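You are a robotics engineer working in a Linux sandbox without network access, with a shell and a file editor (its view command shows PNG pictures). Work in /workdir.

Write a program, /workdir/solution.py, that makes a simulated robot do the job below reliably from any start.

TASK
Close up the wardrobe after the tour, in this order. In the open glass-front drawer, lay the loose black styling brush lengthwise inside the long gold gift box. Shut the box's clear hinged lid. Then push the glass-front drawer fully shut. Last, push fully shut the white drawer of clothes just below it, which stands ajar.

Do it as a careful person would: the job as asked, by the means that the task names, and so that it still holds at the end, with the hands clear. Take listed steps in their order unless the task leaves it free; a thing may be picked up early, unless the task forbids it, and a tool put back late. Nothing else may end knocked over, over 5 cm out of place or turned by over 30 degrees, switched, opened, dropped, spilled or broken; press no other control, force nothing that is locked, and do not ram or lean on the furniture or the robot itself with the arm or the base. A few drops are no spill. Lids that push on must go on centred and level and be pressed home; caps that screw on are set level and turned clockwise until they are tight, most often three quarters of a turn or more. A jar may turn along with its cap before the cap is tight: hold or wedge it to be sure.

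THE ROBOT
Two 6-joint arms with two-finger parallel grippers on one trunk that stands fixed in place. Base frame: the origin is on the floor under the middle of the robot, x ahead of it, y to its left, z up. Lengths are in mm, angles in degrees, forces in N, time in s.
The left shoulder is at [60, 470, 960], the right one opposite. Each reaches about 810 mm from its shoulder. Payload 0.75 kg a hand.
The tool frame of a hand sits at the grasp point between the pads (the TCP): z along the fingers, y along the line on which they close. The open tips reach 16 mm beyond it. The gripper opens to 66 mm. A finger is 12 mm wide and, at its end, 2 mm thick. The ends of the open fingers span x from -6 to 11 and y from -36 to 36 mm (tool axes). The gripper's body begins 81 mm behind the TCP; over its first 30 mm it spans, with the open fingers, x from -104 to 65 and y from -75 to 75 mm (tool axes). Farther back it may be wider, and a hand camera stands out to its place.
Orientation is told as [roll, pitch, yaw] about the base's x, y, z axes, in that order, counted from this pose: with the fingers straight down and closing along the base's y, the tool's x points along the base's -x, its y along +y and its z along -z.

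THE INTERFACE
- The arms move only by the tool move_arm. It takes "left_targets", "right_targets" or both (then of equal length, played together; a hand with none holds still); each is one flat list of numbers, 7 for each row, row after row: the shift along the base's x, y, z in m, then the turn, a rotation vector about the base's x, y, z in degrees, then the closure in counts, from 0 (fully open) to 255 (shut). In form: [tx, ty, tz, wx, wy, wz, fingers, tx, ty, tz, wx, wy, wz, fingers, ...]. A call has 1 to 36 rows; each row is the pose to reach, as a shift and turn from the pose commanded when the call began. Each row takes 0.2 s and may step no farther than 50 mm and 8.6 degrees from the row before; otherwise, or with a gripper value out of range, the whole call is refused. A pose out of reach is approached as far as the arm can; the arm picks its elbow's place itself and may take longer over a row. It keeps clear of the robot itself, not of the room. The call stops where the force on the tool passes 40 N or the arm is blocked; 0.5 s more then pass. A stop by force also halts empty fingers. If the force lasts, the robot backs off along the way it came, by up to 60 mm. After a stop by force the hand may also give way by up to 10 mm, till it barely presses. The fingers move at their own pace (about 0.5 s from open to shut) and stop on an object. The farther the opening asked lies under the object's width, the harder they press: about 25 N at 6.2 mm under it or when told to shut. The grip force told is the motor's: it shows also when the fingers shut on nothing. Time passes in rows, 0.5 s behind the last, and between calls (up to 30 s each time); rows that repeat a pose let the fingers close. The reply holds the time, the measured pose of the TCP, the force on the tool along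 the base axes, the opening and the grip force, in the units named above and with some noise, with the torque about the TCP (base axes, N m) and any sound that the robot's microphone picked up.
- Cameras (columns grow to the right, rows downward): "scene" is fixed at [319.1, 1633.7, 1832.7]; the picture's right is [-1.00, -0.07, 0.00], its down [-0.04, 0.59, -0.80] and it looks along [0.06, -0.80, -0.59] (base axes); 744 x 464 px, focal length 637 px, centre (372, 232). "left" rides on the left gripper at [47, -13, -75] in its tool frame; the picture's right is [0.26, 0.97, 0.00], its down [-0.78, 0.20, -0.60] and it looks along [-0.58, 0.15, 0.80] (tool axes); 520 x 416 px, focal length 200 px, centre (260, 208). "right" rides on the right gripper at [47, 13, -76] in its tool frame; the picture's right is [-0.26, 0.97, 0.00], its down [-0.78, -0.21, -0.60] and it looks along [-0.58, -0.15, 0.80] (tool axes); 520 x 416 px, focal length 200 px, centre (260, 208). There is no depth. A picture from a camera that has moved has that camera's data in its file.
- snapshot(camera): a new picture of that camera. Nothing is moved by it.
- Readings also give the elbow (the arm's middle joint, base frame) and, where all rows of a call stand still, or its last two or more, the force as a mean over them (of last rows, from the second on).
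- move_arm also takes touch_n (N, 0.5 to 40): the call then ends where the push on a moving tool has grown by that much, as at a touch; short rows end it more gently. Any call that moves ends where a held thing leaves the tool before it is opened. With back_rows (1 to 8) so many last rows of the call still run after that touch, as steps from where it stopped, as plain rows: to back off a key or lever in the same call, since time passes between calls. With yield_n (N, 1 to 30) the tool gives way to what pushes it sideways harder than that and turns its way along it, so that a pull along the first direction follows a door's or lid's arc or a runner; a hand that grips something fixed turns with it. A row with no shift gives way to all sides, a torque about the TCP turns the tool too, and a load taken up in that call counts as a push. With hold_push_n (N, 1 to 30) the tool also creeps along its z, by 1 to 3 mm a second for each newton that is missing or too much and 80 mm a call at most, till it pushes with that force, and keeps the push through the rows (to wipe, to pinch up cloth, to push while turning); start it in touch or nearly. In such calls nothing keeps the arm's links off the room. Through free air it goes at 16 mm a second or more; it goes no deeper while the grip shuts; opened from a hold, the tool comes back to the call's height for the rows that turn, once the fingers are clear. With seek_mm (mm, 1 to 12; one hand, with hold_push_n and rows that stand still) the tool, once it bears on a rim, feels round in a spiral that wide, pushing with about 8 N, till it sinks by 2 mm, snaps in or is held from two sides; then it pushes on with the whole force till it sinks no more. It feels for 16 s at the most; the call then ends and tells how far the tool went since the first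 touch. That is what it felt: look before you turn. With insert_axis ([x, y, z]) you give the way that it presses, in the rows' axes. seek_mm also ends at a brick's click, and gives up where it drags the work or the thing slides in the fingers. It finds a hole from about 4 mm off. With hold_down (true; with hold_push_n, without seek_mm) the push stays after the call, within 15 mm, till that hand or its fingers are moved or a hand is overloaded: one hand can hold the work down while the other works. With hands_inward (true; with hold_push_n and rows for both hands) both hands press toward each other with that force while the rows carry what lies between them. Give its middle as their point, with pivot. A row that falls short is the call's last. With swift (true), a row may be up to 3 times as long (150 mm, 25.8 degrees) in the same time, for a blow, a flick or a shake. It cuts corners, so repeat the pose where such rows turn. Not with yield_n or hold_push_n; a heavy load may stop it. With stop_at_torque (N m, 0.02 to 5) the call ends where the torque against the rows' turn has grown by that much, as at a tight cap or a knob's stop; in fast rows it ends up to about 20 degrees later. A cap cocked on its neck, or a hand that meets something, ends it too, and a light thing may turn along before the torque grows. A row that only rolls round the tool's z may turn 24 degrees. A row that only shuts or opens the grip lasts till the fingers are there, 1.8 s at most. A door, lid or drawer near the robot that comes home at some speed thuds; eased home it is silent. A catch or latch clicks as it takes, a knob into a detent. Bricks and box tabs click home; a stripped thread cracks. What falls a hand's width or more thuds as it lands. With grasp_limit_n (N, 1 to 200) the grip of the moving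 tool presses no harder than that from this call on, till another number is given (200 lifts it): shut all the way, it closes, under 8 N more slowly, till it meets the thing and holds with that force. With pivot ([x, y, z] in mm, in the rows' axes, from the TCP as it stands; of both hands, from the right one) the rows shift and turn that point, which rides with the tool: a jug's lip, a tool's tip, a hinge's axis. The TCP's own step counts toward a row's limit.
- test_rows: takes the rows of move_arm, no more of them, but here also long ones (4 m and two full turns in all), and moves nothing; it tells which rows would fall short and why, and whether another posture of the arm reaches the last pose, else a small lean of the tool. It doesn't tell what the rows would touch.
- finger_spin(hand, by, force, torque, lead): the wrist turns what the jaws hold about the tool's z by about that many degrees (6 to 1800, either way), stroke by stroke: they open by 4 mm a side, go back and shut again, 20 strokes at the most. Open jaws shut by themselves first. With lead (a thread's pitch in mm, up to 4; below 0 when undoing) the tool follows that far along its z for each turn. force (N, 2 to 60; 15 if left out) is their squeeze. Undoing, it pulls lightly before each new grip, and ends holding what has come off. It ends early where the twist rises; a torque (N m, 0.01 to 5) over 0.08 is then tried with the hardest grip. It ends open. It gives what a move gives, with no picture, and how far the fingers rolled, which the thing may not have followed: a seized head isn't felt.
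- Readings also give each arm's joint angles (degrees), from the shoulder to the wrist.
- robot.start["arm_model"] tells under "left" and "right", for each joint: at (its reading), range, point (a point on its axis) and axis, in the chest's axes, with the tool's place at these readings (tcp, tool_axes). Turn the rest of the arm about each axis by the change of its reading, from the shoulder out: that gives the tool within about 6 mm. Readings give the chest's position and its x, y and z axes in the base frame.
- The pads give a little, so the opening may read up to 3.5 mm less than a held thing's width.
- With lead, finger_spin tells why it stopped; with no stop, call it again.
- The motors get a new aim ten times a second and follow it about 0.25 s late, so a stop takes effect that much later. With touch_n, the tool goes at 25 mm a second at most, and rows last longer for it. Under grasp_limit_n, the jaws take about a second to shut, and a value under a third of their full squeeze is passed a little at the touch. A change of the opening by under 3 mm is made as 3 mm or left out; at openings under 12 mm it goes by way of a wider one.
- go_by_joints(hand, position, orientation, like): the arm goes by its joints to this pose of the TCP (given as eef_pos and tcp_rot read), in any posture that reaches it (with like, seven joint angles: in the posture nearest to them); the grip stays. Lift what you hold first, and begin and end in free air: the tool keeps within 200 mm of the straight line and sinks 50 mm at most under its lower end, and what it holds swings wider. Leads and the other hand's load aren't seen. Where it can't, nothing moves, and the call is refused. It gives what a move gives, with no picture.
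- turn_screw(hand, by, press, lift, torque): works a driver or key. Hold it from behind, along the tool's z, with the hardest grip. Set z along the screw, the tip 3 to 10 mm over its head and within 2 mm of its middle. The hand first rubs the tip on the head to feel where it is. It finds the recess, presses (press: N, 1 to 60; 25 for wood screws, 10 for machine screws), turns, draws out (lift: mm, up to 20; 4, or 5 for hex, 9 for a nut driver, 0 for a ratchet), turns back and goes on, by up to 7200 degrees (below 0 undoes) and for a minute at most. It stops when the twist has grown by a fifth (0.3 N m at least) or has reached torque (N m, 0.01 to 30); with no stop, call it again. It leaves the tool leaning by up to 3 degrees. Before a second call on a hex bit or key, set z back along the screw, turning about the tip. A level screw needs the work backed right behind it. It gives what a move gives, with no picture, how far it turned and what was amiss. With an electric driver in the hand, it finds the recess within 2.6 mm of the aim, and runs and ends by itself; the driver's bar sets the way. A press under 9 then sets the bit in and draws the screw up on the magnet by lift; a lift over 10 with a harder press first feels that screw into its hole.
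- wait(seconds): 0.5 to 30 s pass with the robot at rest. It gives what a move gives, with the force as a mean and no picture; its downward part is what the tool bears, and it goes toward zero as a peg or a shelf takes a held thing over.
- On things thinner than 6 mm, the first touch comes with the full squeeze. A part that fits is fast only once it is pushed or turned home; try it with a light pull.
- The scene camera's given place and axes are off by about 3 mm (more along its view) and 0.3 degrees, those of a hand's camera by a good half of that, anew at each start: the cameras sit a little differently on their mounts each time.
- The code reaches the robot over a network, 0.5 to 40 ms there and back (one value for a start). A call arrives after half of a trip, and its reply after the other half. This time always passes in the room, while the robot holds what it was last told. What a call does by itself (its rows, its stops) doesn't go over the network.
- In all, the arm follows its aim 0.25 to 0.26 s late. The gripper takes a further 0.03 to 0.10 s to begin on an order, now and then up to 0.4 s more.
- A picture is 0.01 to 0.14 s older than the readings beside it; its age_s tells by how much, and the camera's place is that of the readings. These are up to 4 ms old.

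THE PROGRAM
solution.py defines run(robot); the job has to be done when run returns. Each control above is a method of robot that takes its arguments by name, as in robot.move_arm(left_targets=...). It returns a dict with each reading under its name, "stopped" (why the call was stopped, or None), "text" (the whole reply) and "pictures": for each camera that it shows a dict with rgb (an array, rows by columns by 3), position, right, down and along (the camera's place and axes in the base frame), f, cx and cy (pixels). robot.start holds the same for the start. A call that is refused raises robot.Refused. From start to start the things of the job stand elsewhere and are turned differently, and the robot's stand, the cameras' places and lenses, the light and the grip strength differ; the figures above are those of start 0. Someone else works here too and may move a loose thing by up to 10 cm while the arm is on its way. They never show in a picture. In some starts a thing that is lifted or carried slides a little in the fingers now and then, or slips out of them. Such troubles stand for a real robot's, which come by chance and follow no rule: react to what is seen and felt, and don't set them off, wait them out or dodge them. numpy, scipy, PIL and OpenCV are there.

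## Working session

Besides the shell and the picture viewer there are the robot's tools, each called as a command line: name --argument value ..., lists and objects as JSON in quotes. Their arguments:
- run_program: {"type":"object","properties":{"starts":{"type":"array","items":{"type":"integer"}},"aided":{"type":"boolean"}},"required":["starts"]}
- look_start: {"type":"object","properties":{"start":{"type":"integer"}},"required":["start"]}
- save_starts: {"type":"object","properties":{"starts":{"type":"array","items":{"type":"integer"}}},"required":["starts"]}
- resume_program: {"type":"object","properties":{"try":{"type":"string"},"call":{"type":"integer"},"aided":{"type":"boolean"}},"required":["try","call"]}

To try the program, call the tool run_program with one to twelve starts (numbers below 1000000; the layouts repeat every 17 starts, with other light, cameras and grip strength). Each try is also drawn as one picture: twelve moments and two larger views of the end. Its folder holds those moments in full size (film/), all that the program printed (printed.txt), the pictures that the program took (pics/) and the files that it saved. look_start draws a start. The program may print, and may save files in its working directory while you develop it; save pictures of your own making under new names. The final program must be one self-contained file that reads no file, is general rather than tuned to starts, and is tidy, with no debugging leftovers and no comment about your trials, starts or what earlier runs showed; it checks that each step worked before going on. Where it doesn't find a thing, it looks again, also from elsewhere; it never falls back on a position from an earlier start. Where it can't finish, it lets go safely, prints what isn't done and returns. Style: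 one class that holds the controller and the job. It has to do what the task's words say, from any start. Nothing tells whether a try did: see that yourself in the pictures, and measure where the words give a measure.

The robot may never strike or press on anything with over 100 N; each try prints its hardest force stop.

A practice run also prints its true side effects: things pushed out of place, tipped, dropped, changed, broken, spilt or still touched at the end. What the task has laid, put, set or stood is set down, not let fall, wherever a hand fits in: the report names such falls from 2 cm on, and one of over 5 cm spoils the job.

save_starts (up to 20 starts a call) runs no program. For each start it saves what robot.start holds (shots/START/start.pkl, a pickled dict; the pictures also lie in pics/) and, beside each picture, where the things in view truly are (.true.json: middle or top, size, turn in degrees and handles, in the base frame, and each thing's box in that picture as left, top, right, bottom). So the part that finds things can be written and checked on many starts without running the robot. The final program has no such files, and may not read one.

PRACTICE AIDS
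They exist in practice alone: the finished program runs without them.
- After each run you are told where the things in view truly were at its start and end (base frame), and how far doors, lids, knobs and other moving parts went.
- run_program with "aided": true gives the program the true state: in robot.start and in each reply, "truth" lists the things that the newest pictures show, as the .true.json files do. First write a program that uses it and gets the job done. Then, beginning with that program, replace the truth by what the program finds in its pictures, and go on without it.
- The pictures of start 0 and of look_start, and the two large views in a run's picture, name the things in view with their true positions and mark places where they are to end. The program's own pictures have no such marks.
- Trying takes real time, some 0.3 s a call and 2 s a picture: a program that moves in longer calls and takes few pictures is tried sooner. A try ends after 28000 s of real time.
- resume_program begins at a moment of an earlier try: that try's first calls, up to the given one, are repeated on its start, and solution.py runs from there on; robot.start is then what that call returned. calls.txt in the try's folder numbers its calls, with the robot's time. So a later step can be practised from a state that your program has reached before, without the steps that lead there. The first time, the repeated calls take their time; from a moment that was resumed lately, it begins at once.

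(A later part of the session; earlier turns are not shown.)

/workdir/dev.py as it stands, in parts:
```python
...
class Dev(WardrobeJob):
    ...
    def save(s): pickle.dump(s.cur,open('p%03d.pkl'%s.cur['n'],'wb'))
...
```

```bash
cd /workdir; sed -n 480,1004p body.py | head -270
```

```text
            self.travel(camera, LOOKOUT, within=15)
        view = self.look(camera)
        glass, _, _ = self.find_glass(view, (280, 250), 130, np.arange(-14, 14.1, 0.5), 420)
        if glass is None:
            return False
        self.drawer = at_height(glass, 0)
        view['camera'] = inv(self.drawer) @ view['camera']
        self.box, score = self.search(view, BOX_EDGES, frame((100, -250, RIM)), (70, 300), range(-9, 10, 3))
        beside_box = frame((105, self.box[1, 3] + 400, BRUSH_Z))
        self.brush, _ = self.search(view, BRUSH_EDGES, beside_box, (80, 250), range(0, 360, 6))
        self.anchor()
        return score > 0.25 and 48 < self.box[0, 3] < 155

    def anchor(self):
        """Slides the drawer's frame along the glass, so that the box stands in the drawer's corner."""
        along = frame((0, self.box[1, 3] - BOX_CORNER_V, 0))
        self.drawer, self.box, self.brush = self.drawer @ along, inv(along) @ self.box, inv(along) @ self.brush

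    def find_drawer(self):
        for camera in ('scene', 'right', 'left'):
            if self.survey(camera) and self.view_box('left'):
                return self.anchor()
        raise Unfinished('the drawer with the gift box was not found')

    def box_hand(self):
        return 'left' if (self.drawer @ self.box)[1, 3] > 0 else 'right'

    def within_reach(self, hand, pose):
        """A pose, tilted about the tool's point toward the hand's shoulder as far as reaching it takes."""
        for tilt in range(0, 41, 4):
            tilted = stepped(pose, np.array([0, 0, 0, -SIDE[hand] * tilt, 0, 0]))
            if self.reaches(hand, tilted, stretch=MAX_STRETCH - 15):
                break
        return tilted

    def look_from(self, hand, place):
        """Takes the open hand to a place over the drawer and looks down along the glass."""
        self.opening[hand] = OPEN
        pose = frame(place, x=-28 * SIDE[hand], z=90 * SIDE[hand]) @ DOWN
        self.travel(hand, self.within_reach(hand, pose), within=12)
        return self.look(hand)

    def view_box(self, hand):
        """Looks along the box with an empty hand, from other places too if need be. Returns the view, or None."""
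        self.take_turn(hand)
        for place in ((0, 25 * SIDE[hand], 125), (15, 70, 160), (-15, 0, 150)):
            view = self.look_from(hand, carry(self.box, place))
            if self.see_box(hand, view) and view['with_glass']:
                if hand == 'left':
                    self.offset_at_box = self.offset[hand]
                return view
        return None

    def find_box(self, hand):
        view = self.view_box(hand)
        if view is None:
            raise Unfinished('the gift box was not found')
        return view

    def approach(self, hand, aim, see, rises):
        """Comes down on an aim by stages, looking at each. False if the thing is lost from view or has moved."""
        for rise in rises:
            goal = aim()
            arrived = self.settle(hand, raised(goal, rise), within=1.5 + rise / 35, speed=50 + rise / 2.5)
            if not see() or not arrived:
                return False
            moved = step_between(goal, aim())
            if norm(moved[:2]) > 8 + rise / 3 or abs(moved[5]) > 12:
                return False
        goal = raised(aim(), rise)
        return self.distance(hand, goal) < 2 + rise / 12 or self.settle(hand, goal, speed=50)

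    def box_shift(self):
        """How far the box has to go for the hand's width to fit both between it and the glass and behind it."""
        return np.clip(self.box[0, 3], *BOX_ROOM) - self.box[0, 3]

    def slide_box(self):
        """Slides the box away from the glass or toward it, with the open fingers against the inside of its wall."""
        hand = self.box_hand()
        if hand != 'left':
            self.find_box(hand)
        need = self.box_shift()
        way = np.sign(need)

        def inside():
            return self.within_reach(hand, self.box @ frame((25 * way, 0, 7), y=-6 * way) @ DOWN)

        def see():
            return self.see_box(hand, self.look(hand), (60, 10))

        if abs(need) > 4 and self.approach(hand, inside, see, (125, 35)) and self.settle(hand, inside(), speed=50):
            need = way * np.clip(way * self.box_shift() + 10, min(abs(need), 15), abs(need))
            pushed = frame((12 * way + 1.05 * need, 0, 0)) @ inside()
            self.move(hand, pushed, speed=25)
            self.note('after push')  # DEV
            self.move(hand, *(frame((-8 * way, 0, rise)) @ pushed for rise in (0, 40)), speed=60)
            self.box = frame((need, 0, 0)) @ self.box

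    def make_room(self):
        for _ in range(5):
            if abs(self.box_shift()) < 8:
                return
            self.slide_box()
            self.find_box('left')
        raise Unfinished('the gift box could not be slid to where the hand fits into it')

    # ---------------------------------------------------------------- the brush

    @staticmethod
    def grasp(end, tilt, lean, place=BRUSH_HEAD):
        """Tool pose on the brush; with end 1 the hand's camera is on the handle's side."""
        return frame(place, z=90 * end, y=lean, x=-tilt) @ frame(z=90) @ DOWN @ frame((-2, 0, -7))

    def laying_pose(self, held):
        """Tool pose that has the held brush level and lengthwise in the middle of the box, just over its floor."""
        end = 1 if held[0, 0] > 0 else -1
        along = held[:3, 0] * -end
        across = np.array([0.0, 1, 0]) - along * along[1]
        across *= -1 / norm(across)
        axes = np.eye(4)
        axes[:3] = np.c_[across, along, np.cross(across, along), held[:3, 3]]
        return self.box @ frame((0, 0, BOX_FLOOR + BRUSH_HALF_HEIGHT + 11), y=-3) @ inv(axes)

    def can_lay(self, held, stretch=MAX_STRETCH):
        pose = self.laying_pose(held)
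        return self.reaches('left', pose, raised(pose, 100), stretch=stretch)

    def best_grasp(self, brush, grasps, least, opening=OPEN):
        """The first of the (cost, grasp) pairs, cheapest and roomiest first, that the left arm can do."""
        rated = []
        for cost, grasp in grasps:
            room = self.clearance(brush @ grasp, opening)
            if room >= least:
                rated.append((cost + 2 * max(0, 20 - room) + 25 * ((brush @ grasp)[1, 0] > 0), grasp))
        for _, grasp in sorted(rated, key=lambda pair: pair[0]):
            if self.reaches('left', brush @ grasp, at_height(brush @ grasp, TRAVEL_HEIGHT)):
                return grasp
        return None

    def direct_grasps(self):
        """Grasps with which the brush can go into the box, with their costs."""
        for stretch in (MAX_STRETCH, MAX_STRETCH + 12):
            ways = [(end, tilt) for end in (1, -1) for tilt in range(20, 41 if end == 1 else 36, 5)
                    if self.can_lay(inv(self.grasp(end, tilt, 0)), stretch)]
            if ways:
                break
        return [(abs(tilt - 28) + abs(lean), self.grasp(end, tilt, lean))
                for end, tilt in ways for lean in range(-9, 10, 3)]

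    def other_grasps(self, place=BRUSH_HEAD):
        """Grasps that serve to move the brush to a better place, with the hand's body clear of it."""
        grasps = [(abs(lean) + abs(tilt - 15) / 3, self.grasp(end, tilt, lean, place))
                  for end in (1, -1) for tilt in range(-30, 55 if self.askew else 31, 6) for lean in range(-15, 16, 5)]
        return [(cost, grasp) for cost, grasp in grasps
                if all(z > 25 or abs(x) > 105 for x, _, z in carry(grasp, BODY))]

    def choose_grasp(self):
        """A grasp on the brush as it lies, or None; the opening for it, and whether it will do for the box."""
        grasp = self.best_grasp(self.brush, self.direct_grasps(), 12)
        if grasp is not None and abs(self.box_shift()) < 10:
            return grasp, OPEN, True
        cramped = [(BRUSH_HEAD, OPEN, 3), (BRUSH_NECK, NARROW, 0), (BRUSH_HEAD, OPEN, -4)]
        for place, opening, least in [(BRUSH_HEAD, OPEN, 9)] if self.brush_free() else cramped:
            grasp = self.best_grasp(self.brush, self.other_grasps(place), least, opening)
            if grasp is not None:
                break
        return grasp, opening, False

    def reach_for(self, grasp, opening=OPEN):
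        """Takes the left hand to a pose on the brush, sighting it between the fingers. False if it isn't there."""
        hand, aside = 'left', frame((0, -130 * (self.brush @ grasp)[2, 1], 0))
        least = min(0, self.clearance(self.brush @ grasp, opening) - 5)

        def aim():
            return self.brush @ grasp

        def see():
            return self.see_brush(self.look(hand)) and self.clearance(aim(), opening) > least

        self.opening[hand] = OPEN
        self.travel(hand, at_height(aim() @ aside, TRAVEL_HEIGHT), within=15)
        if not self.approach(hand, lambda: aim() @ aside, see, [130]):
            return False
        self.opening[hand] = opening
        self.move(hand, raised(aim(), 110))
        if self.tumbled:
            return self.approach(hand, aim, see, [45]) and self.settle(hand, aim(), speed=40)
        return self.approach(hand, aim, see, [45, 0])

    def pick(self, grasp, opening=OPEN):
        """Takes the brush up, gripping by degrees so that it doesn't roll. False if it has to be looked for again."""
        hand = 'left'
        if not self.reach_for(grasp, opening):
            return False
        self.held = inv(self.tool(hand)) @ self.brush
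        self.note('before grip')  # DEV
        for force in (6, 200):
            self.grip(0, grasp_limit_n=force)
        height = BRUSH_Z + CARRY if self.brush_free() else RIM + (DANGLE if opening == NARROW else 38)
        lift = max(CARRY, height - carry(self.brush, BRUSH_OUTLINE)[:, 2].min())
        self.move(hand, raised(self.tool(hand), lift), speed=80)
        self.note('lifted')  # DEV
        self.see_held()
        return True

    def plan_push(self):
        """Poses astride the brush, at the start and the end of one fingertip's push, and the opening for them."""
        way = 1 if (MIDDLE - carry(self.brush, BRUSH_HEAD)[0]) * self.brush[0, 1] > 0 else -1
        place, openings = (BESIDE_HEAD, [OPEN]) if self.tumbled else (BESIDE_NECK, [OPEN, 48, NARROW])
        plans = []
        for end, tilt, lean, opening in itertools.product((1, -1), range(-24, 25, 12), range(-30, 31, 5), openings):
            if carry(self.brush, place)[2] - opening * abs(np.sin(np.radians(lean))) < FLOOR + 1:
                continue
            stroke = [self.grasp(end, tilt, lean * share, place * (1, -way, 1) + (0, way * by, 0))
                      @ frame((0, -way * end * opening / 2, -9)) for by, share in ((0, 1), (PUSH, 0.35))]
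            poses = [self.brush @ pose for pose in stroke]
            room = min(self.clearance(pose, opening) for pose in poses)
            cost = abs(lean) + abs(tilt - 12) / 2 + 5 * max(0, 18 - room) + 25 * (poses[0][1, 0] > 0)
            plans.append((cost, room, poses, stroke, opening))
        for _, room, poses, stroke, opening in sorted(plans, key=lambda plan: plan[0]):
            if room > 0 and self.reaches('left', *poses, at_height(poses[0], TRAVEL_HEIGHT)):
                return *stroke, opening
        raise Unfinished('the hand does not fit round the brush')

    def push_clear(self):
        """Pushes the brush toward the middle of the drawer, for want of room to grasp it as it lies."""
        start, end, opening = self.plan_push()
        self.note('plan', 'push', start, opening)  # DEV
        if not self.reach_for(start, opening):
            return False
        back = self.brush @ stepped(end, step_between(end, start) / 7)
        self.move('left', self.brush @ end, back, speed=30)
        self.note('pushed')  # DEV
        self.move('left', raised(self.tool('left'), 60), speed=60)
        return True

    def bring(self, goal):
        """Carries the brush to a pose, keeping low unless it has to be swung round above the glass."""
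        hand, now, offset = 'left', self.tool('left'), self.offset['left']
        halfway = inv(self.drawer) @ self.forward(hand, (self.joints(hand) + self.posture(hand, goal)) / 2)[0]
        if abs(step_between(now, halfway)[5]) + abs(step_between(halfway, goal)[5]) > 95:
            self.travel(hand, at_height(goal, TRAVEL_HEIGHT), within=25)
            self.offset[hand] = offset
        self.move(hand, at_height(goal, max(goal[2, 3], self.tool(hand)[2, 3])), goal, speed=110)
        self.see_held()

    def release(self, opening, rise):
        self.brush, self.held = self.tool('left') @ self.held, None
        self.grip(opening)
        self.note('released')  # DEV
        self.move('left', raised(self.tool('left'), rise), speed=rise)

    def free_spot(self):
        """A place in the drawer where the held brush can be laid, and from which it can be taken into the box."""
        grasp, direct, spots = inv(self.held), self.direct_grasps(), []
        for u, v, yaw in itertools.product((75, 92, 100, 108, 116, 128), (-20, 20, 60, 100), (-90, 90)):
            level = frame((u, v, TUMBLED_Z if self.tumbled else BRUSH_Z), z=yaw)
            useful = all(self.best_grasp(frame((off, 0, 0)) @ level, direct, 12) is not None for off in (-4, 4))
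            for roll in range(-30, 31, 10):
                spot = raised(level @ frame(x=roll), abs(roll) / 6)
                way = step_between(self.tool('left'), spot @ grasp)
                cost = (1000 * (not self.reaches('left', spot @ grasp)) + 100 * (not useful)
                        + max(0, 18 - self.clearance(spot @ grasp)) ** 2 + roll ** 2 / 10
                        + abs(u - MIDDLE) / 2 + abs(way[5]) / 3 + abs(way[1]) / 20)
                spots.append((cost, spot))
        return min(spots, key=lambda entry: entry[0])[1]

    def put_aside(self):
        spot = self.free_spot()
        self.bring(raised(spot @ inv(self.held), CARRY))
```

```bash
cd /workdir; sed -n 750,1004p body.py
```

```text
        self.settle('left', raised(spot @ inv(self.held), 3), within=3, speed=50)
        self.release(OPEN, 90)

    def roll_over(self, way):
        """Puts down a brush that is held on its edge, and rolls it flat with a stroke across its top."""
        hand = 'left'
        self.put_aside()
        self.grip(14)
        over = raised(self.tool(hand), FLOOR + 62 - self.tip()[2])
        self.move(hand, over, speed=60)
        self.move(hand, raised(over, -27), touch_n=8)
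        self.move(hand, frame((30 * way, 0, 0)) @ self.tool(hand), speed=20, hold_push_n=6)
        self.note('stroked')  # DEV
        self.move(hand, raised(self.tool(hand), 60), speed=60)

    def brush_free(self):
        """Whether the brush, as last seen, is down on the floor and clear of the box."""
        _, v, z = carry(self.brush, BRUSH_OUTLINE).T
        return v.min() > self.box[1, 3] + 135 and z.max() < RIM

    def find_brush(self):
        """Looks where the brush was last seen, then along the drawer. If it lies askew, the look must be from above."""
        def over_brush():
            return np.clip(self.brush[1, 3], -280, 300)

        for v in (over_brush(), 60, -120, -280, 220):
            for _ in range(2):
                if not self.spot_brush(self.look_from('left', (110, v, TRAVEL_HEIGHT)), v):
                    break
                if not self.askew or abs(over_brush() - v) < 60:
                    return
                v = over_brush()
        raise Unfinished('the brush was not found')

    def fetch_brush(self):
        """Ends with the brush in the left hand, held so that it can go into the box."""
        misses, ways = 0, itertools.cycle((1, -1))
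        for _ in range(12):
            if misses % 2 == 0:
                if self.brush_free():
                    self.make_room()
                self.find_brush()
            grasp, opening, direct = self.choose_grasp()
            if grasp is not None: self.note('plan', direct, grasp, opening)  # DEV
            done = self.push_clear() if grasp is None else self.pick(grasp, opening)
            misses = 0 if done else misses + 1
            if self.held is None:
                continue
            if EDGEWISE[0] < self.reading['left_width'] < EDGEWISE[1]:
                self.roll_over(next(ways))
            elif not direct or not self.can_lay(self.held, MAX_STRETCH + 22):
                self.put_aside()
            else:
                return
        raise Unfinished('the brush could not be picked up')

    def lay_brush(self):
        """Lowers the held brush into the box and lets go. Puts it aside if that can't be done as things stand."""
        hand, before = 'left', frame((np.clip(100 - self.box[0, 3], -25, 5), 245, 0))

        def aim():
            return self.laying_pose(self.held)

        def see():
            return self.see_box(hand, self.see_held(stripe_only=True), (20, 4)) and abs(self.box_shift()) < 14

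        self.bring(before @ raised(aim(), -5))
        self.offset[hand] = self.offset_at_box
        if self.move(hand, before @ raised(aim(), 60), speed=100):
            self.move(hand, raised(aim(), 60), speed=120)
        if self.approach(hand, aim, see, (47, 25, 0)):
            self.note('lay')  # DEV
            self.release(self.reading[hand + '_width'] + 7, 55)
        else:
            self.note('lay failed')  # DEV
            self.move(hand, at_height(self.tool(hand), 810), speed=80)
            self.put_aside()

    def stow_brush(self):
        for _ in range(7):
            with contextlib.suppress(Slipped):
                self.fetch_brush()
                self.lay_brush()
            if self.brush_seated(self.find_box('left')):
                return
        raise Unfinished('the brush could not be laid in the box')

    # ---------------------------------------------------------------- the lid

    def lid_path(self, hand):
        """Tool poses whose fingertips come down behind the lid and follow it round until it lies on the box."""
        side, tip = SIDE[hand], frame((-5, 0, -16))
        angles = np.radians(np.linspace(LID_OPEN, 8, 10))
        back = HINGE + (20 - LID * np.cos(angles[0]), 0, LID * np.sin(angles[0]) - 20)
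        points = [back + (0, 0, 60), back]
        for angle in angles:
            radius, under = (LID, 18) if angle > np.pi / 2 else (80, 0)
            points.append(HINGE + (-radius * np.cos(angle), 0, radius * np.sin(angle) - under))
        plans = []
        for nearer in (0, 25, 50):
            box = self.box @ frame((0, side * nearer, 0))
            last = self.within_reach(hand, box @ frame(points[-1], y=12) @ DOWN @ tip) @ inv(tip)
            for yaw, lean, tilt in itertools.product(range(-90, 91, 30), (0, 8, -8), range(0, 41, 5)):
                first = box @ frame(back, x=-side * tilt, y=lean, z=side * yaw) @ DOWN
                turn = step_between(first, last)[3:]
                path = [stepped(first, np.r_[carry(box, point) - first[:3, 3], turn * share]) @ tip
                        for point, share in zip(points, np.clip(np.linspace(-0.4, 1.3, len(points)), 0, 1))]
                room = min(self.clearance(pose, 0, OBSTACLES[WALLS]) for pose in path[1:6])
                cost = tilt / 2 + abs(yaw - 45) / 5 + abs(lean - 3) + nearer / 5 + 2 * max(0, 45 - room)
                plans.append((cost, room, path))
        for _, room, path in sorted(plans, key=lambda plan: plan[0]):
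            if room > 12 and self.reaches(hand, *path[:5], stretch=MAX_STRETCH - 12):
                return path
        raise Unfinished('the hand cannot get behind the lid')

    def press_lid(self, hand):
        """Presses harder and harder on the lid until its catch clicks."""
        for force in (8, 15, 22, 29):
            self.send(hand, [np.zeros(6)] * 7, hold_push_n=force)
            self.note('pressed %d' % force)  # DEV
            if self.clicked:
                return

    def shut_lid(self):
        hand = self.box_hand()
        self.clicked = False
        for _ in range(3):
            self.find_box(hand)
            path = self.lid_path(hand)
            self.opening[hand] = 0
            self.move(hand, at_height(path[0], 880), speed=80)
            if self.settle(hand, path[1], within=4, speed=70) and self.move(hand, *path[2:], speed=60):
                self.note('arc')  # DEV
                self.press_lid(hand)
            self.move(hand, raised(self.tool(hand), 60), speed=80)
            if self.clicked:
                return
        raise Unfinished('the lid did not click shut')

    # ---------------------------------------------------------------- the drawers

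    def shoulder(self):
        return carry(inv(self.drawer), self.chains['left']['points'][1])

    @staticmethod
    def fingertip_at(u, v, z, lean, roll=0):
        """The shut fingers' tip at a point, leaning from the vertical toward the wardrobe."""
        return frame((u, v, z), y=-lean) @ DOWN @ frame(z=roll) @ frame((0, 0, -16))

    def tip(self):
        return carry(self.tool('left'), (0, 0, 16))

    def push_to(self, pose_at, u, speed):
        """Pushes on to u, starting anew after each stop by force as long as that gains way."""
        for _ in range(30):
            before = self.tip()[0]
            done = self.move('left', pose_at(u), speed=speed)
            self.note('push')  # DEV
            if done or self.tip()[0] - before < 1.5:
                return done
        return False

    def push_home(self, pose_at, front, home):
        """Pushes a drawer until it yields no more, and draws back. Returns how far in that is, or None if not home."""
        for _ in range(2):
            self.settle('left', pose_at(front - 35), within=5)
            self.push_to(pose_at, front + 10, speed=40)
            self.push_to(pose_at, CABINET - 35, speed=55)
            stalled = not self.push_to(pose_at, CABINET + 50, speed=13)
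            front = self.tip()[0]
            self.move('left', frame((-35, 0, 0)) @ self.tool('left'), speed=60)
            if stalled and front > home - 22:
                return front
        return None

    def shut_glass_drawer(self):
        """Pushes with upright fingers while the glass is near the robot, and then with the hand laid level."""
        hand = 'left'
        self.take_turn(hand)
        self.opening[hand] = 0
        shoulder = self.shoulder()
        halfway = shoulder[0] + 385

        def upright(u):
            return self.fingertip_at(u, shoulder[1] - 260, GLASS_TOP - 24, 10)

        def level(u):
            return self.fingertip_at(u, shoulder[1], GLASS_TOP - 35, 65, 90)

        expected = 0
        for _ in range(6):
            self.travel(hand, raised(upright(expected - 25), 50))
            front = self.see_glass()
            if front is None:
                expected = max(expected - 80, 0) if expected else 30
            elif front > halfway - 25:
                break
            elif (self.settle(hand, raised(upright(front - 22), 45), within=3)
                  and self.settle(hand, upright(front - 22), within=3, speed=50)):
                self.push_to(upright, front + 15, speed=40)
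                self.push_to(upright, halfway, speed=60)
                expected = self.tip()[0]
                self.move(hand, upright(expected - 25))
        else:
            raise Unfinished('the glass-front drawer did not move in')
        self.move(hand, raised(upright(halfway - 50), 110))
        self.swing(hand, raised(level(min(front, halfway) - 45), 120))
        self.flush = self.push_home(level, min(front, halfway), CABINET - 8)
        if self.flush is None:
            raise Unfinished('the glass-front drawer sticks')

    def shut_low_drawer(self):
        hand, v = 'left', self.shoulder()[1]
        for z, lean in zip(np.linspace(602, 618, 7), np.linspace(54, 48, 7)):
            if self.reaches(hand, self.fingertip_at(CABINET, v, z, lean, 90), bend=-1):
                break

        def low(u):
            return self.fingertip_at(u, v, z, lean, 90)

        front = self.flush - LOW_DRAWER_AJAR
        self.move(hand, at_height(low(front - 35), 780))
        if self.push_home(low, front, self.flush) is None:
            raise Unfinished('the white drawer sticks')
        self.move(hand, low(front - 35), at_height(low(front - 35), 850))

    # ---------------------------------------------------------------- the job

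    def let_go(self):
        """Lays down what is held and lifts both hands clear."""
        if self.held is not None:
            with contextlib.suppress(Slipped):
                self.put_aside()
        for hand in REST:
            if self.tool(hand)[2, 3] < TRAVEL_HEIGHT:
                self.move(hand, at_height(self.tool(hand), TRAVEL_HEIGHT), speed=60)

    def run(self):
        steps = [(self.find_drawer, 'finding the drawer'),
                 (self.stow_brush, 'laying the brush in the gift box'),
                 (self.shut_lid, "shutting the box's lid"),
                 (self.shut_glass_drawer, 'shutting the glass-front drawer'),
                 (self.shut_low_drawer, 'shutting the white drawer')]
        for done, (step, _) in enumerate(steps):
            try:
                step()
            except (Unfinished, self.robot.Refused) as trouble:
                print('Stopped: %s. Not done: %s.' % (trouble, ', '.join(name for _, name in steps[done:])))
                with contextlib.suppress(self.robot.Refused):
                    self.let_go()
                return


def run(robot):
    WardrobeJob(robot).run()
```

```bash
cd /workdir; python -c "
from PIL import Image
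import glob
n=['033_left','039_left','041_left','047_left','049_left','054_left','058_right','073_right','088_right']
W=Image.new('RGB',(520*3,416*3))
for i,k in enumerate(n):
    W.paste(Image.open('runs/048_start1001/pics/%s.png'%k),(520*(i%3),416*(i//3)))
W.save('v.png')
"
```

```text
(no output)
```

View /workdir/v.png

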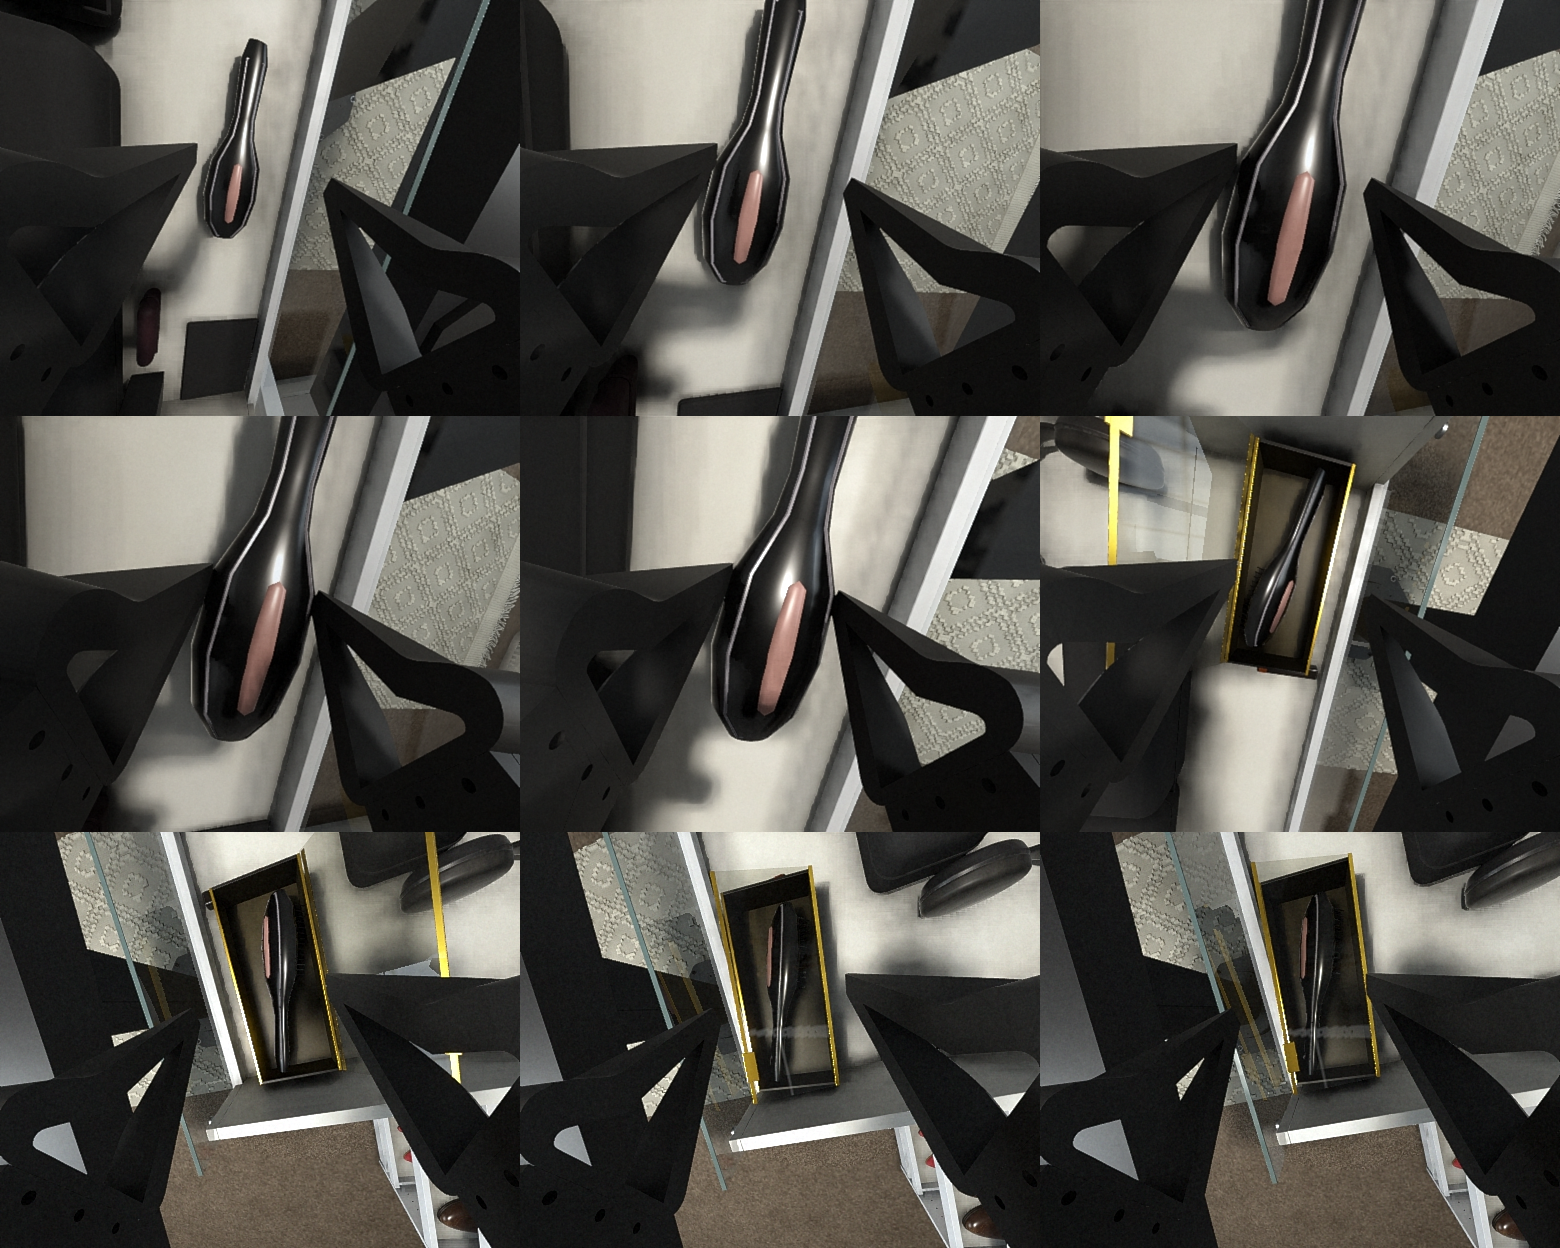

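```bash
cd /workdir; cat dev.py; cat mk.sh lg.sh hl.sh; echo ----; cat x4.py; echo ----; cat x6.py; echo ----; cat hz.py; cat pv.py; sh mk.sh x6.py
```

```text
import pickle, traceback
def six(T): return np.r_[T[:3,3],rotvec(T)].round(1).tolist()
def xyy(T): return [*T[:2,3].round(1).tolist(),round(float(yaw_of(T)),1)]
LOG=[]
def log(*a): LOG.append(' '.join(str(x) for x in a))
class Dev(WardrobeJob):
    n=0;T={};pend=None;fmax=0;TD=None
    def __init__(s,robot):
        super().__init__(robot);s.upd(robot.start);snap=robot.snapshot
        class R:
            start=robot.start;Refused=robot.Refused
            def __getattr__(_,k): return getattr(robot,k)
            def snapshot(_,camera):
                rep=snap(camera=camera);s.upd(rep);s.pic=dict(rep['pictures'][camera]);return rep
        s.robot=R();s.keys={l.split(':')[0] for l in robot.start['text'].split('\n')}
    def upd(s,rep):
        for t in rep.get('truth') or []: s.T[t['name']]=t
        if s.TD is None and 'glass-front drawer' in s.T:
            t=s.T['glass-front drawer'];o=np.array(t['handles'][0]);c=np.array(t['centre']);a=np.degrees(np.arctan2(*(c-o)[1::-1]));o[2]=0;s.TD=frame(o,z=a)@frame((2,0,0))
    def true(s):
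        if s.TD is None: return None,None
        b=s.T['gift box'];r=s.T.get('styling brush')
        return inv(s.TD)@frame([*b['centre'][:2],RIM],z=b['yaw']%180-90),r and inv(s.TD)@frame(r['centre'],z=r['yaw'])
    def send(s,hand,steps,**o):
        ok=super().send(hand,steps,**o);r=s.reading;s.h=hand
        extra=[l[:110] for l in r['text'].split('\n') if l.startswith('heard') or 'out of reach' in l]
        if not ok or extra: log('  !!',r['time'],hand,r[hand+'_eef_pos'],r[hand+'_contact_force'],(r['stopped'] or '').replace('the force on the tool','')[11:62],extra)
        return ok
    def look(s,cam,*a,**k):
        v=super().look(cam,*a,**k);s.n+=1;s.cur=dict(n=s.n,cam=cam,pic=s.pic,reading={k:x for k,x in s.reading.items() if k not in('pictures','truth','arm_model')},T=dict(s.T),TD=s.TD,calls=[],
          state=dict(drawer=s.drawer,box=s.box,brush=s.brush,held=s.held,offset=dict(s.offset),offset_at_box=s.offset_at_box,askew=s.askew,tumbled=s.tumbled,brush_edges=s.brush_edges),caller=traceback.extract_stack()[-2].name)
        s.save();return v
    def save(s): pickle.dump(s.cur,open('p%03d.pkl'%s.cur['n'],'wb'))
    def search(s,*a,**k):
        r=super().search(*a,**k);s.sc=r[1];return r
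    def find_glass(s,*a,**k):
        r=super().find_glass(*a,**k);s.gc=r[1];return r
    def fit(s,view,edges,*a,**k):
        r=super().fit(view,edges,*a,**k);s.sh=s.share(r[2]);s.cur['calls'].append(view['dbg']);s.save();return r
    def locate(s,hand,view,edges,*a,**k):
        s.sh=s.gc=0;r=super().locate(hand,view,edges,*a,**k);isbox=edges is BOX_EDGES;t=s.true()[0 if isbox else 1]
        log('%3d'%s.n,hand[0],'box' if isbox else 'brush','z%d'%s.tool(hand)[2,3],'sc %.2f gl %.3f sh %.2f'%(s.sc,s.gc,s.sh),r is not None and xyy(r),'true',t is not None and xyy(t),'off',s.offset[hand].round(1).tolist(),'ends %d'%np.nansum(view['good'][52:]) if isbox and r is not None else ('z %.0f p %.0f r %.0f tz %.0f t%s'%(r[2,3],-np.degrees(np.arcsin(r[2,0])),np.degrees(np.arcsin(r[2,1])),t[2,3] if t is not None else 0,s.T.get('styling brush',{}).get('tilt')) if (s.askew or s.tumbled) and r is not None else ''))
        return r
    def see_held(s,*a,**k):
        hand='left';s.sh=0;old=s.held;r=super().see_held(*a,**k)
        log('%3d'%s.n,'held sh %.2f'%s.sh,'w',s.reading[hand+'_width'],r is not None and six(inv(old)@s.held));return r
    def note(s,tag,*a):
        h=getattr(s,'h','left');r=s.reading
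        if tag=='plan':
            g=a[1];log('PLAN direct',a[0],'end',np.sign(g[0,0]),'x %.0f tilt %.0f lean %.0f room %.0f'%(g[0,3],np.degrees(np.arcsin(g[0,2]))*np.sign(g[0,0]),np.degrees(np.arcsin(g[2,1])),s.clearance(s.brush@g,a[2])));return
        if tag=='lie': log('LIE %.2f %.2f'%a);return
        if tag=='seated': log('SEATED sh %.2f'%a[0],a[1].round(0).tolist());return
        if tag=='glass': log('GLASS',a[0] is not None and xyy(a[0]),'%.3f'%a[1],'tip',s.tip().round().tolist(),'now',s.T.get('glass-front drawer',{}).get('now'));return
        msg=''
        if s.TD is not None:
            s.robot.snapshot(camera='scene');b,br=s.true()
            if tag in('push','home'): msg='glass %s low %s'%(s.T['glass-front drawer']['now'],s.T.get('sweater drawer',{}).get('now'))
            else: msg='box %s t%s lid %s brush %s t%s'%(xyy(b),s.T['gift box']['tilt'],s.T['gift box lid']['now'],br is not None and [*xyy(br),br[2,3].item()],s.T.get('styling brush',{}).get('tilt'))
        log('  >',tag,r['time'],s.tool(h)[:3,3].round(1).tolist(),'F',r[h+'_contact_force'],'w',r[h+'_width'],'q',[round(r[h+'_joint angles'][i]) for i in (1,4,5)],msg)
def run(robot):
    j=Dev(robot)
    try: j.run()
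    except Exception: log(traceback.format_exc()[-600:])
    open('log.txt','w').write('\n'.join(LOG))
    print('\n'.join(l[:150] for l in LOG if l.startswith(('PLAN','Trace')) or 'Error' in l or 'Unfinished' in l)[-500:])
cat head.py body.py dev.py $1 > solution.py
for r in "$@"; do echo == $r; sed 's/, / /g; s/\.0\b//g; s/left hand out of reach approached as far as the arm can/OOR/; s/passed its limit at/LIM/' runs/$r/log.txt | cut -c1-175; done
n=$1; shift
for r in "$@"; do sh lg.sh $r | sed -E 's/box \[[^]]*\] t[0-9]+ lid [0-9.]+ //; s/ q \[[^]]*\]//; s/ off \[[^]]*\]//' | grep -vE "^(  File|    [a-z]|Trace)" | head -$n | cut -c1-150; done
----

class Drop(Dev):
    left=3
    def move(s,hand,*goals,speed=150,**o):
        if speed==120 and s.left and s.held is not None:
            if not hasattr(s,'rng'): s.rng=np.random.default_rng(int(abs(s.drawer[:2,3].sum())*1000))
            s.left-=1;now=s.tool(hand);st=step_between(now,goals[0]);f=s.rng.uniform(0.1,0.9)
            super().move(hand,stepped(now,st*f),speed=120)
            s.opening[hand]=62;super().move(hand,stepped(now,st*(f+0.1)),speed=60);s.grip(0);s.note('DROPPED %.2f'%f)
            return False
        return super().move(hand,*goals,speed=speed,**o)
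    def shut_lid(s): raise Unfinished('end of test')
Dev=Drop
----

class Short(Dev):
    def shut_glass_drawer(s): raise Unfinished('end of test')
Dev=Short
----
from off import *
import time
np.set_printoptions(precision=1,suppress=True,linewidth=200)
_J={}
def load(p):
    d=L(p);n=int(p.split('start')[1].split('/')[0])
    if n%17 not in _J: _J[n%17]=job(n%17)
    j=_J[n%17];j.reading=d['reading'];j.robot.pic=d['pic']
    for k,v in d['state'].items(): setattr(j,k,dict(v) if isinstance(v,dict) else v)
    if np.shape(j.offset['left'])==(4,4):
        j.offset={h:(step_between(inv(j.drawer)@j.read_pose(h),inv(j.drawer)@j.read_pose(h)@o) if d['state']['located'][h] else np.zeros(6)) for h,o in j.offset.items()}
    T=d['T'];b=T['gift box'];r=T.get('styling brush')
    d['box']=inv(d['TD'])@frame([*b['centre'][:2],RIM],z=b['yaw']%180-90);d['brush']=r and inv(d['TD'])@frame(r['centre'],z=r['yaw'])
    d['name']=p.split('/')[1].replace('_start','_')+'_'+p[-7:-4]
    return j,d
def files(pat,caller):
    for p in sorted(glob.glob('runs/%s/p*.pkl'%pat)):
        d=L(p)
        if d['caller'] in caller and d['cam']!='scene': yield p
def overlay(d,dbgs,text=''):
    im=np.ascontiguousarray(d['pic']['rgb'][:,:,::-1]);im=((im/255.)**0.7*255).astype(np.uint8)
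    for c in dbgs:
        for p,s,g in zip(c[0],c[2],c[3]):
            if np.abs(p).max()<3000: cv2.circle(im,tuple(p.astype(int).tolist()),1,(0,255,0) if g else (0,0,255) if s else (255,128,0),-1)
    cv2.putText(im,d['name']+' '+text,(3,14),0,.45,(0,255,255),1);return im
import sys,pickle,numpy as np,cv2
def tile(path,scale=1.0,ov=True):
    d=pickle.load(open(path,'rb'));im=np.ascontiguousarray(d['pic']['rgb'][:,:,::-1])
    g=(np.clip(im/255.*1.0,0,1)**0.7*255).astype(np.uint8)
    im=cv2.resize(g,None,fx=scale,fy=scale,interpolation=cv2.INTER_CUBIC)
    if ov:
      for c in d['calls']:
        px,tg,seen,good=c[:4]
        for p,s,g in zip(px,seen,good):
            if np.abs(p).max()<3000: cv2.circle(im,tuple((p*scale).astype(int).tolist()),1,(0,255,0) if g else (0,0,255) if s else (255,128,0),-1)
    cv2.putText(im,path.split('/')[-2][:11]+' '+path[-7:-4]+' '+d['caller'],(3,14),0,.45,(0,255,255),1)
    return im
if __name__=='__main__':
    a=sys.argv[1:];scale=float(a.pop(0));cols=int(a.pop(0));ims=[];ov=True
    for x in a:
        if x=='raw': ov=False
        elif not x.isdigit(): run=x
        else: ims.append(tile('runs/%s/p%03d.pkl'%(run,int(x)),scale,ov))
    h=max(i.shape[0] for i in ims);w=max(i.shape[1] for i in ims)
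    out=np.zeros((h*-(-len(ims)//cols),w*cols,3),np.uint8)
    for k,i in enumerate(ims): out[k//cols*h:k//cols*h+i.shape[0],k%cols*w:k%cols*w+i.shape[1]]=i
    cv2.imwrite('v.png',out)
```

run_program --starts '[1001]' --aided true

```text
start 1001: the program ran to its end; ended at 260 s after 214 calls; force stops 2, the hardest at 54 N; side effects: none; picture: runs/049_start1001/film.png
truly, at the start (base frame, mm): styling brush middle [324.0, 340.0, 705.0], turned -87.0 degrees; gift box middle [341.0, -52.0, 717.0], turned -85.0 degrees; gift box lid middle [405.0, -48.0, 794.0], turned to 110.0 degrees (shut 0.0, open 130.0); glass-front drawer middle [529.0, 300.0, 709.0], slid to 360.0 (shut 0.0, open 420.0); mascara tube middle [332.0, 75.0, 694.0], turned -84.0 degrees; microphone case middle [512.0, 510.0, 781.0], turned -81.0 degrees; battery case middle [499.0, 162.0, 728.0], turned -84.0 degrees; headphones middle [604.0, -39.0, 722.0], turned -85.0 degrees
truly, at the end (base frame, mm): styling brush middle [335.0, -58.0, 732.0], turned -83.0 degrees; gift box middle [351.0, -50.0, 717.0], turned -90.0 degrees; gift box lid middle [351.0, -51.0, 757.0], turned to 9.3 degrees (shut 0.0, open 130.0); glass-front drawer middle [529.0, 300.0, 709.0], slid to 359.7 (shut 0.0, open 420.0); mascara tube middle [332.0, 75.0, 694.0], turned -84.0 degrees; headphones middle [604.0, -39.0, 722.0], turned -85.0 degrees; battery case middle [500.0, 162.0, 728.0], turned -84.0 degrees; microphone case middle [512.0, 510.0, 781.0], turned -81.0 degrees; memory card case middle [381.0, 568.0, 708.0], turned -85.0 degrees; filter wallet middle [279.0, 651.0, 689.0], turned -85.0 degrees; power bank middle [372.0, 704.0, 728.0], turned -85.0 degrees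; ring light case middle [582.0, 521.0, 723.0], turned -85.0 degrees
truly, parts that move: gift box lid turns from 0 (shut) to 130 (open) degrees: 110 at the start, 7.9 to 130 on the way, 9.3 at the end; glass-front drawer slides from 0 (shut) to 420 (open) mm: 360 at the start, 359.7 to 371.4 on the way, 359.7 at the end
Stopped: the lid did not click shut. Not done: shutting the box's lid, shutting the glass-front drawer, shutting the white drawer.
PLAN direct True end 1.0 x -26 tilt 25 lean 9 room 16
PLAN direct True end 1.0 x -26 tilt 25 lean 6 room 19
PLAN direct False end 1.0 x -26 tilt 24 lean -0 room -4
PLAN direct False end 1.0 x 17 tilt 24 lean 10 room 1
PLAN direct False end -1.0 x 28 tilt 42 lean 5 room 7
PLAN direct False end -1.0 x 29 tilt 54 lean 10 room 8
PLAN direct False end -1.0 x 29 tilt 48 lean 5 room 11
PLAN direct False end -1.0 x 29 tilt 54 lean 5 room 13
PLAN direct False end -1.0 x 29 tilt 48 lean -0 room 9
```

```bash
cd /workdir; sh hl.sh 75 049_start1001 | tail -66
```

```text
  8 l brush z838 sc 0.82 gl 0.040 sh 0.98 [80.2 63.4 -90.5] true [81.7 58.6 -92.2] 
  9 l brush z762 sc 0.82 gl 0.000 sh 0.95 [81.1 64.4 -90.5] true [81.7 58.6 -92.2] 
 10 l brush z716 sc 0.73 gl 0.000 sh 0.88 [82 64.7 -90.6] true [81.7 58.6 -92.2] 
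  > before grip 52.9 [82.2 90.8 715.2] F [-9.7 -1.5 6.9] w 65.9 brush [80.7 58.7 -92.2 705] t0
  > lifted 57.3 [84.2 90.6 737.6] F [9.4 0.1 -13.3] w 51.8 brush [80.8 59.7 -92.2 727] t0
 11 held sh 0.86 w 51.8 [-0.2 -2.9 1.2 -0.5 -1.2 -0]
 12 l box z870 sc 0.74 gl 0.062 sh 0.82 [88.2 -325.8 0.5] true [90.9 -332.9 -0.2] ends 14
SEATED sh 0.11 [[35 -72 -19] [5 123 -22]]
 13 l brush z887 sc 0.92 gl 0.051 sh 0.95 [87.7 37 -91.2] true [87.8 36.9 -93.2] 
PLAN direct True end 1 x -26 tilt 25 lean 6 room 19
 14 l brush z839 sc 0.82 gl 0.043 sh 1.00 [86.1 43.3 -91.8] true [87.8 36.9 -93.2] 
 15 l brush z759 sc 0.80 gl 0.000 sh 0.97 [87.1 44 -91.8] true [87.8 36.9 -93.2] 
 16 l brush z715 sc 0.72 gl 0.000 sh 0.89 [87.8 44.4 -91.9] true [87.8 36.9 -93.2] 
  > before grip 78.1 [88.6 71 717.1] F [7 -2.1 -6.5] w 65.9 brush [86.8 37 -93.2 705] t0
  > lifted 82.3 [87.6 72.5 738.2] F [10 -1.2 -13] w 51.8 brush [84 39.3 -93.2 725] t0
 17 held sh 0.90 w 51.8 [0.2 -3 0.8 -0.3 -1.1 -0.3]
 18 held sh 0.90 w 51.5 [0.4 0 -0.7 3.4 0 -0.2]
 19 l box z871 sc 0.73 gl 0.065 sh 0.86 [88 -324.3 0.5] true [90.8 -334.9 -0.2] ends 17
SEATED sh 0.33 [[-26 123 -19] [-10 -74 -19]]
LIE 0.40 0.44
 20 l brush z894 sc 0.64 gl 0.065 sh 0.52 [74.8 -309.9 -89.2] true [72 -342.2 -85.2] z 723 p 20 r -1 tz 734 t112
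PLAN direct False end 1 x -26 tilt 24 lean -0 room -4
 21 l brush z875 sc 0.62 gl 0.059 sh 0.51 [71.5 -311.3 -88.1] true [72 -342.2 -85.2] z 720 p 21 r -1 tz 734 t112
 22 l brush z782 sc 0.47 gl 0.000 sh 0.43 [69.9 -311 -88.8] true [72 -342.2 -85.2] z 726 p 1 r -1 tz 733 t112
  !! 108.7 left [331.9 -13.3 775] [5.8 -5.7 -1.3] row 5 (left hand):  LIM 54 N (the r []
  !! 110.4 left [333.7 -17.1 776.2] [3.4 -7.3 -0.9] row 6 (left hand):  LIM 40 N (the r []
PLAN direct False end 1 x 17 tilt 24 lean 10 room 1
 23 l brush z856 sc 0.64 gl 0.072 sh 0.57 [77.4 -309.6 -89.2] true [61 -342.2 -85.2] z 719 p -4 r -1 tz 732 t112
 24 l brush z776 sc 0.51 gl 0.000 sh 0.57 [83.6 -295.7 -87] true [61 -342.2 -85.2] z 722 p -7 r -1 tz 732 t112
LIE 0.43 0.46
 25 l brush z882 sc 0.65 gl 0.069 sh 0.53 [69.2 -353.9 78.9] true [61 -342.2 -85.2] z 736 p -23 r -2 tz 732 t112
PLAN direct False end -1 x 28 tilt 42 lean 5 room 7
 26 l brush z885 sc 0.58 gl 0.043 sh 0.45 [68.9 -359.1 79] true [61 -342.2 -85.2] z 730 p -26 r -2 tz 732 t112
 27 l brush z796 sc 0.42 gl 0.001 sh 0.27 False true [61 -342.2 -85.2] 
PLAN direct False end -1 x 29 tilt 54 lean 10 room 8
 28 l brush z877 sc 0.66 gl 0.060 sh 0.55 [68.8 -367.5 77.4] true [61 -342.2 -85.2] z 728 p -33 r -1 tz 732 t112
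 29 l brush z796 sc 0.55 gl 0.007 sh 0.31 False true [61 -342.2 -85.2] 
LIE 0.41 0.46
 30 l brush z885 sc 0.68 gl 0.070 sh 0.55 [73.5 -375.2 81.7] true [61 -342.2 -85.2] z 743 p -20 r -0 tz 732 t112
PLAN direct False end -1 x 29 tilt 48 lean 5 room 11
 31 l brush z892 sc 0.64 gl 0.051 sh 0.52 [73.4 -375.9 79.5] true [61 -342.2 -85.2] z 737 p -25 r 0 tz 732 t112
 32 l brush z805 sc 0.48 gl 0.012 sh 0.29 False true [61 -342.2 -85.2] 
PLAN direct False end -1 x 29 tilt 54 lean 5 room 13
 33 l brush z886 sc 0.65 gl 0.056 sh 0.55 [73.2 -376.1 79.5] true [61 -342.2 -85.2] z 733 p -25 r 0 tz 732 t112
 34 l brush z798 sc 0.44 gl 0.003 sh 0.21 False true [61 -342.2 -85.2] 
LIE 0.41 0.45
 35 l brush z883 sc 0.64 gl 0.069 sh 0.41 [67.7 -341.5 76.3] true [61 -342.2 -85.2] z 742 p -28 r -1 tz 732 t112
PLAN direct False end -1 x 29 tilt 48 lean -0 room 9
 36 l brush z887 sc 0.49 gl 0.033 sh 0.53 [70.1 -346.3 79] true [61 -342.2 -85.2] z 745 p -25 r -2 tz 732 t112
 37 l brush z814 sc 0.53 gl 0.026 sh 0.43 [70.2 -347.1 79.7] true [61 -342.2 -85.2] z 745 p -22 r -2 tz 732 t112
  > before grip 179.1 [76.6 -325.3 768.7] F [7.5 8.1 24.5] w 34.9 brush [61 -342.2 -85.2 731] t113
 38 l box z869 sc 0.75 gl 0.058 sh 0.86 [89 -324.1 0.6] true [78.7 -334.8 -0.2] ends 17
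SEATED sh 0.66 [[-21 92 -27] [-8 -105 -17]]
 39 r box z878 sc 0.66 gl 0.047 sh 0.75 [89.2 -326.6 0.6] true [78.7 -334.8 -0.2] ends 12
  > arc 202 [66.3 -328.2 779.3] F [3.7 3.7 4.9] w 0 brush [51.1 -340.3 -87.2 730] t113
  > pressed 8 204 [65.4 -328.5 774.7] F [2.2 2.1 12.6] w 0 brush [51.1 -340.3 -86.2 733] t113
  > pressed 15 205.9 [65.7 -328.1 774.2] F [2.6 -1.7 20.4] w 0 brush [52.2 -339.4 -86.2 733] t113
  > pressed 22 207.9 [66.2 -327.5 774] F [6.3 -0.2 26.6] w 0 brush [52.2 -339.4 -86.2 732] t114
  > pressed 29 209.9 [69.6 -327.5 773.8] F [6.5 -1.5 36.6] w 0 brush [56.2 -339.7 -86.2 732] t114
 40 r box z875 sc 0.79 gl 0.046 sh 0.82 [77.1 -327.4 -2] true [69.7 -334 -4.2] ends 12
  > arc 225.2 [52.2 -353.5 777.7] F [3 2.4 4.8] w 0 brush [51.1 -340.3 -88.2 733] t114
  > pressed 8 227.2 [52.4 -353.1 775.6] F [5.1 2.1 14.3] w 0 brush [51.1 -340.3 -88.2 733] t114
  > pressed 15 229.1 [52.5 -353 775.4] F [6.4 4.1 19.3] w 0 brush [51.1 -340.3 -88.2 733] t114
  > pressed 22 231.1 [53.5 -352.9 775.1] F [4.7 -0.7 27.5] w 0 brush [52.1 -340.4 -88.2 732] t114
  > pressed 29 233 [56.1 -352.6 775.1] F [3.4 -6.7 36.9] w 0 brush [55.2 -339.7 -88.2 732] t114
 41 r box z876 sc 0.82 gl 0.051 sh 0.72 [70.2 -328.4 -4.7] true [69.7 -334 -5.2] ends 10
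```

```bash
cd /workdir; python pv.py 0.9 3 raw 049_start1001 10 11 12 17 18 19; sed -n 28,75p runs/049_start1001/calls.txt | tr '\n' ';'; grep -h "held sh" runs/04[3]*/log.txt | head -70 | sed 's/, / /g' | awk '{print $6,$8}' | tr '\n' ';'
```

```text
28 44.9 s move_arm;29 46.4 s move_arm;30 47.1 s move_arm;31 47.8 s move_arm;32 47.9 s snapshot;33 49.6 s move_arm;34 50.3 s move_arm;35 51.2 s move_arm;36 51.9 s move_arm;37 51.9 s snapshot;38 52.9 s move_arm;39 52.9 s snapshot;40 55.2 s move_arm;41 56.3 s move_arm;42 57.3 s move_arm;43 57.3 s snapshot;44 57.3 s snapshot;45 59.4 s move_arm;46 62.8 s move_arm;47 62.8 s snapshot;48 65.4 s move_arm;49 66.2 s move_arm;50 66.2 s snapshot;51 67.9 s move_arm;52 69.0 s move_arm;53 69.0 s snapshot;54 70.2 s move_arm;55 70.9 s move_arm;56 71.6 s move_arm;57 73.2 s move_arm;58 73.2 s snapshot;59 74.9 s move_arm;60 75.7 s move_arm;61 75.7 s snapshot;62 76.6 s move_arm;63 77.4 s move_arm;64 78.1 s move_arm;65 78.1 s snapshot;66 80.2 s move_arm;67 81.4 s move_arm;68 82.3 s move_arm;69 82.3 s snapshot;70 82.4 s snapshot;71 84.4 s move_arm;72 84.4 s snapshot;73 85.9 s move_arm;74 89.3 s move_arm;75 90.7 s move_arm;51.3 0.6;51.3 -0.2;52.8 0.6;52.8 -0.1;52.8 -0.1;52.8 -0.1;52.8 -0.0;51.1 -3.1;51.1 0.2;51.1 -0.6;51.1 -0.2;51.1 -0.2;51.1 -2.6;51.1 0.0;51.1 0.2;51.1 -0.2;51.1 0.2;52.5 -1.5;52.5 0.1;52.5 -0.0;52.5 -0.1;52.5 0.1;52.4 0.6;52.4 -0.1;52.4 0.2;52.4 -0.4;52.4 0.1;53.2 -0.9;53.2 -0.1;51.8 2.4;51.0 0.1;51.0 0.2;51.0 -0.1;51.0 -0.1;53.6 0.7;53.6 -0.1;52.1 0.7;51.7 0.4;51.7 -0.3;51.7 -0.8;51.7 -0.1;51.7 1.0;52.1 -2.3;52.1 0.8;53.2 1.3;53.2 -0.1;53.2 0.5;53.2 -0.3;53.2 0.2;53.5 1.4;53.1 -0.0;53.1 0.1;53.1 0.0;53.1 0.1;51.1 1.2;51.1 -0.6;52.6 1.2;52.6 -0.1;52.6 -0.3;52.6 0.0;52.6 -0.0;53.7 -1.0;53.7 -0.1;52.5 1.0;52.5 -0.8;52.5 -0.2;52.5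 -0.1;52.5 -0.3;53.5 -0.8;53.5 -0.8;
```

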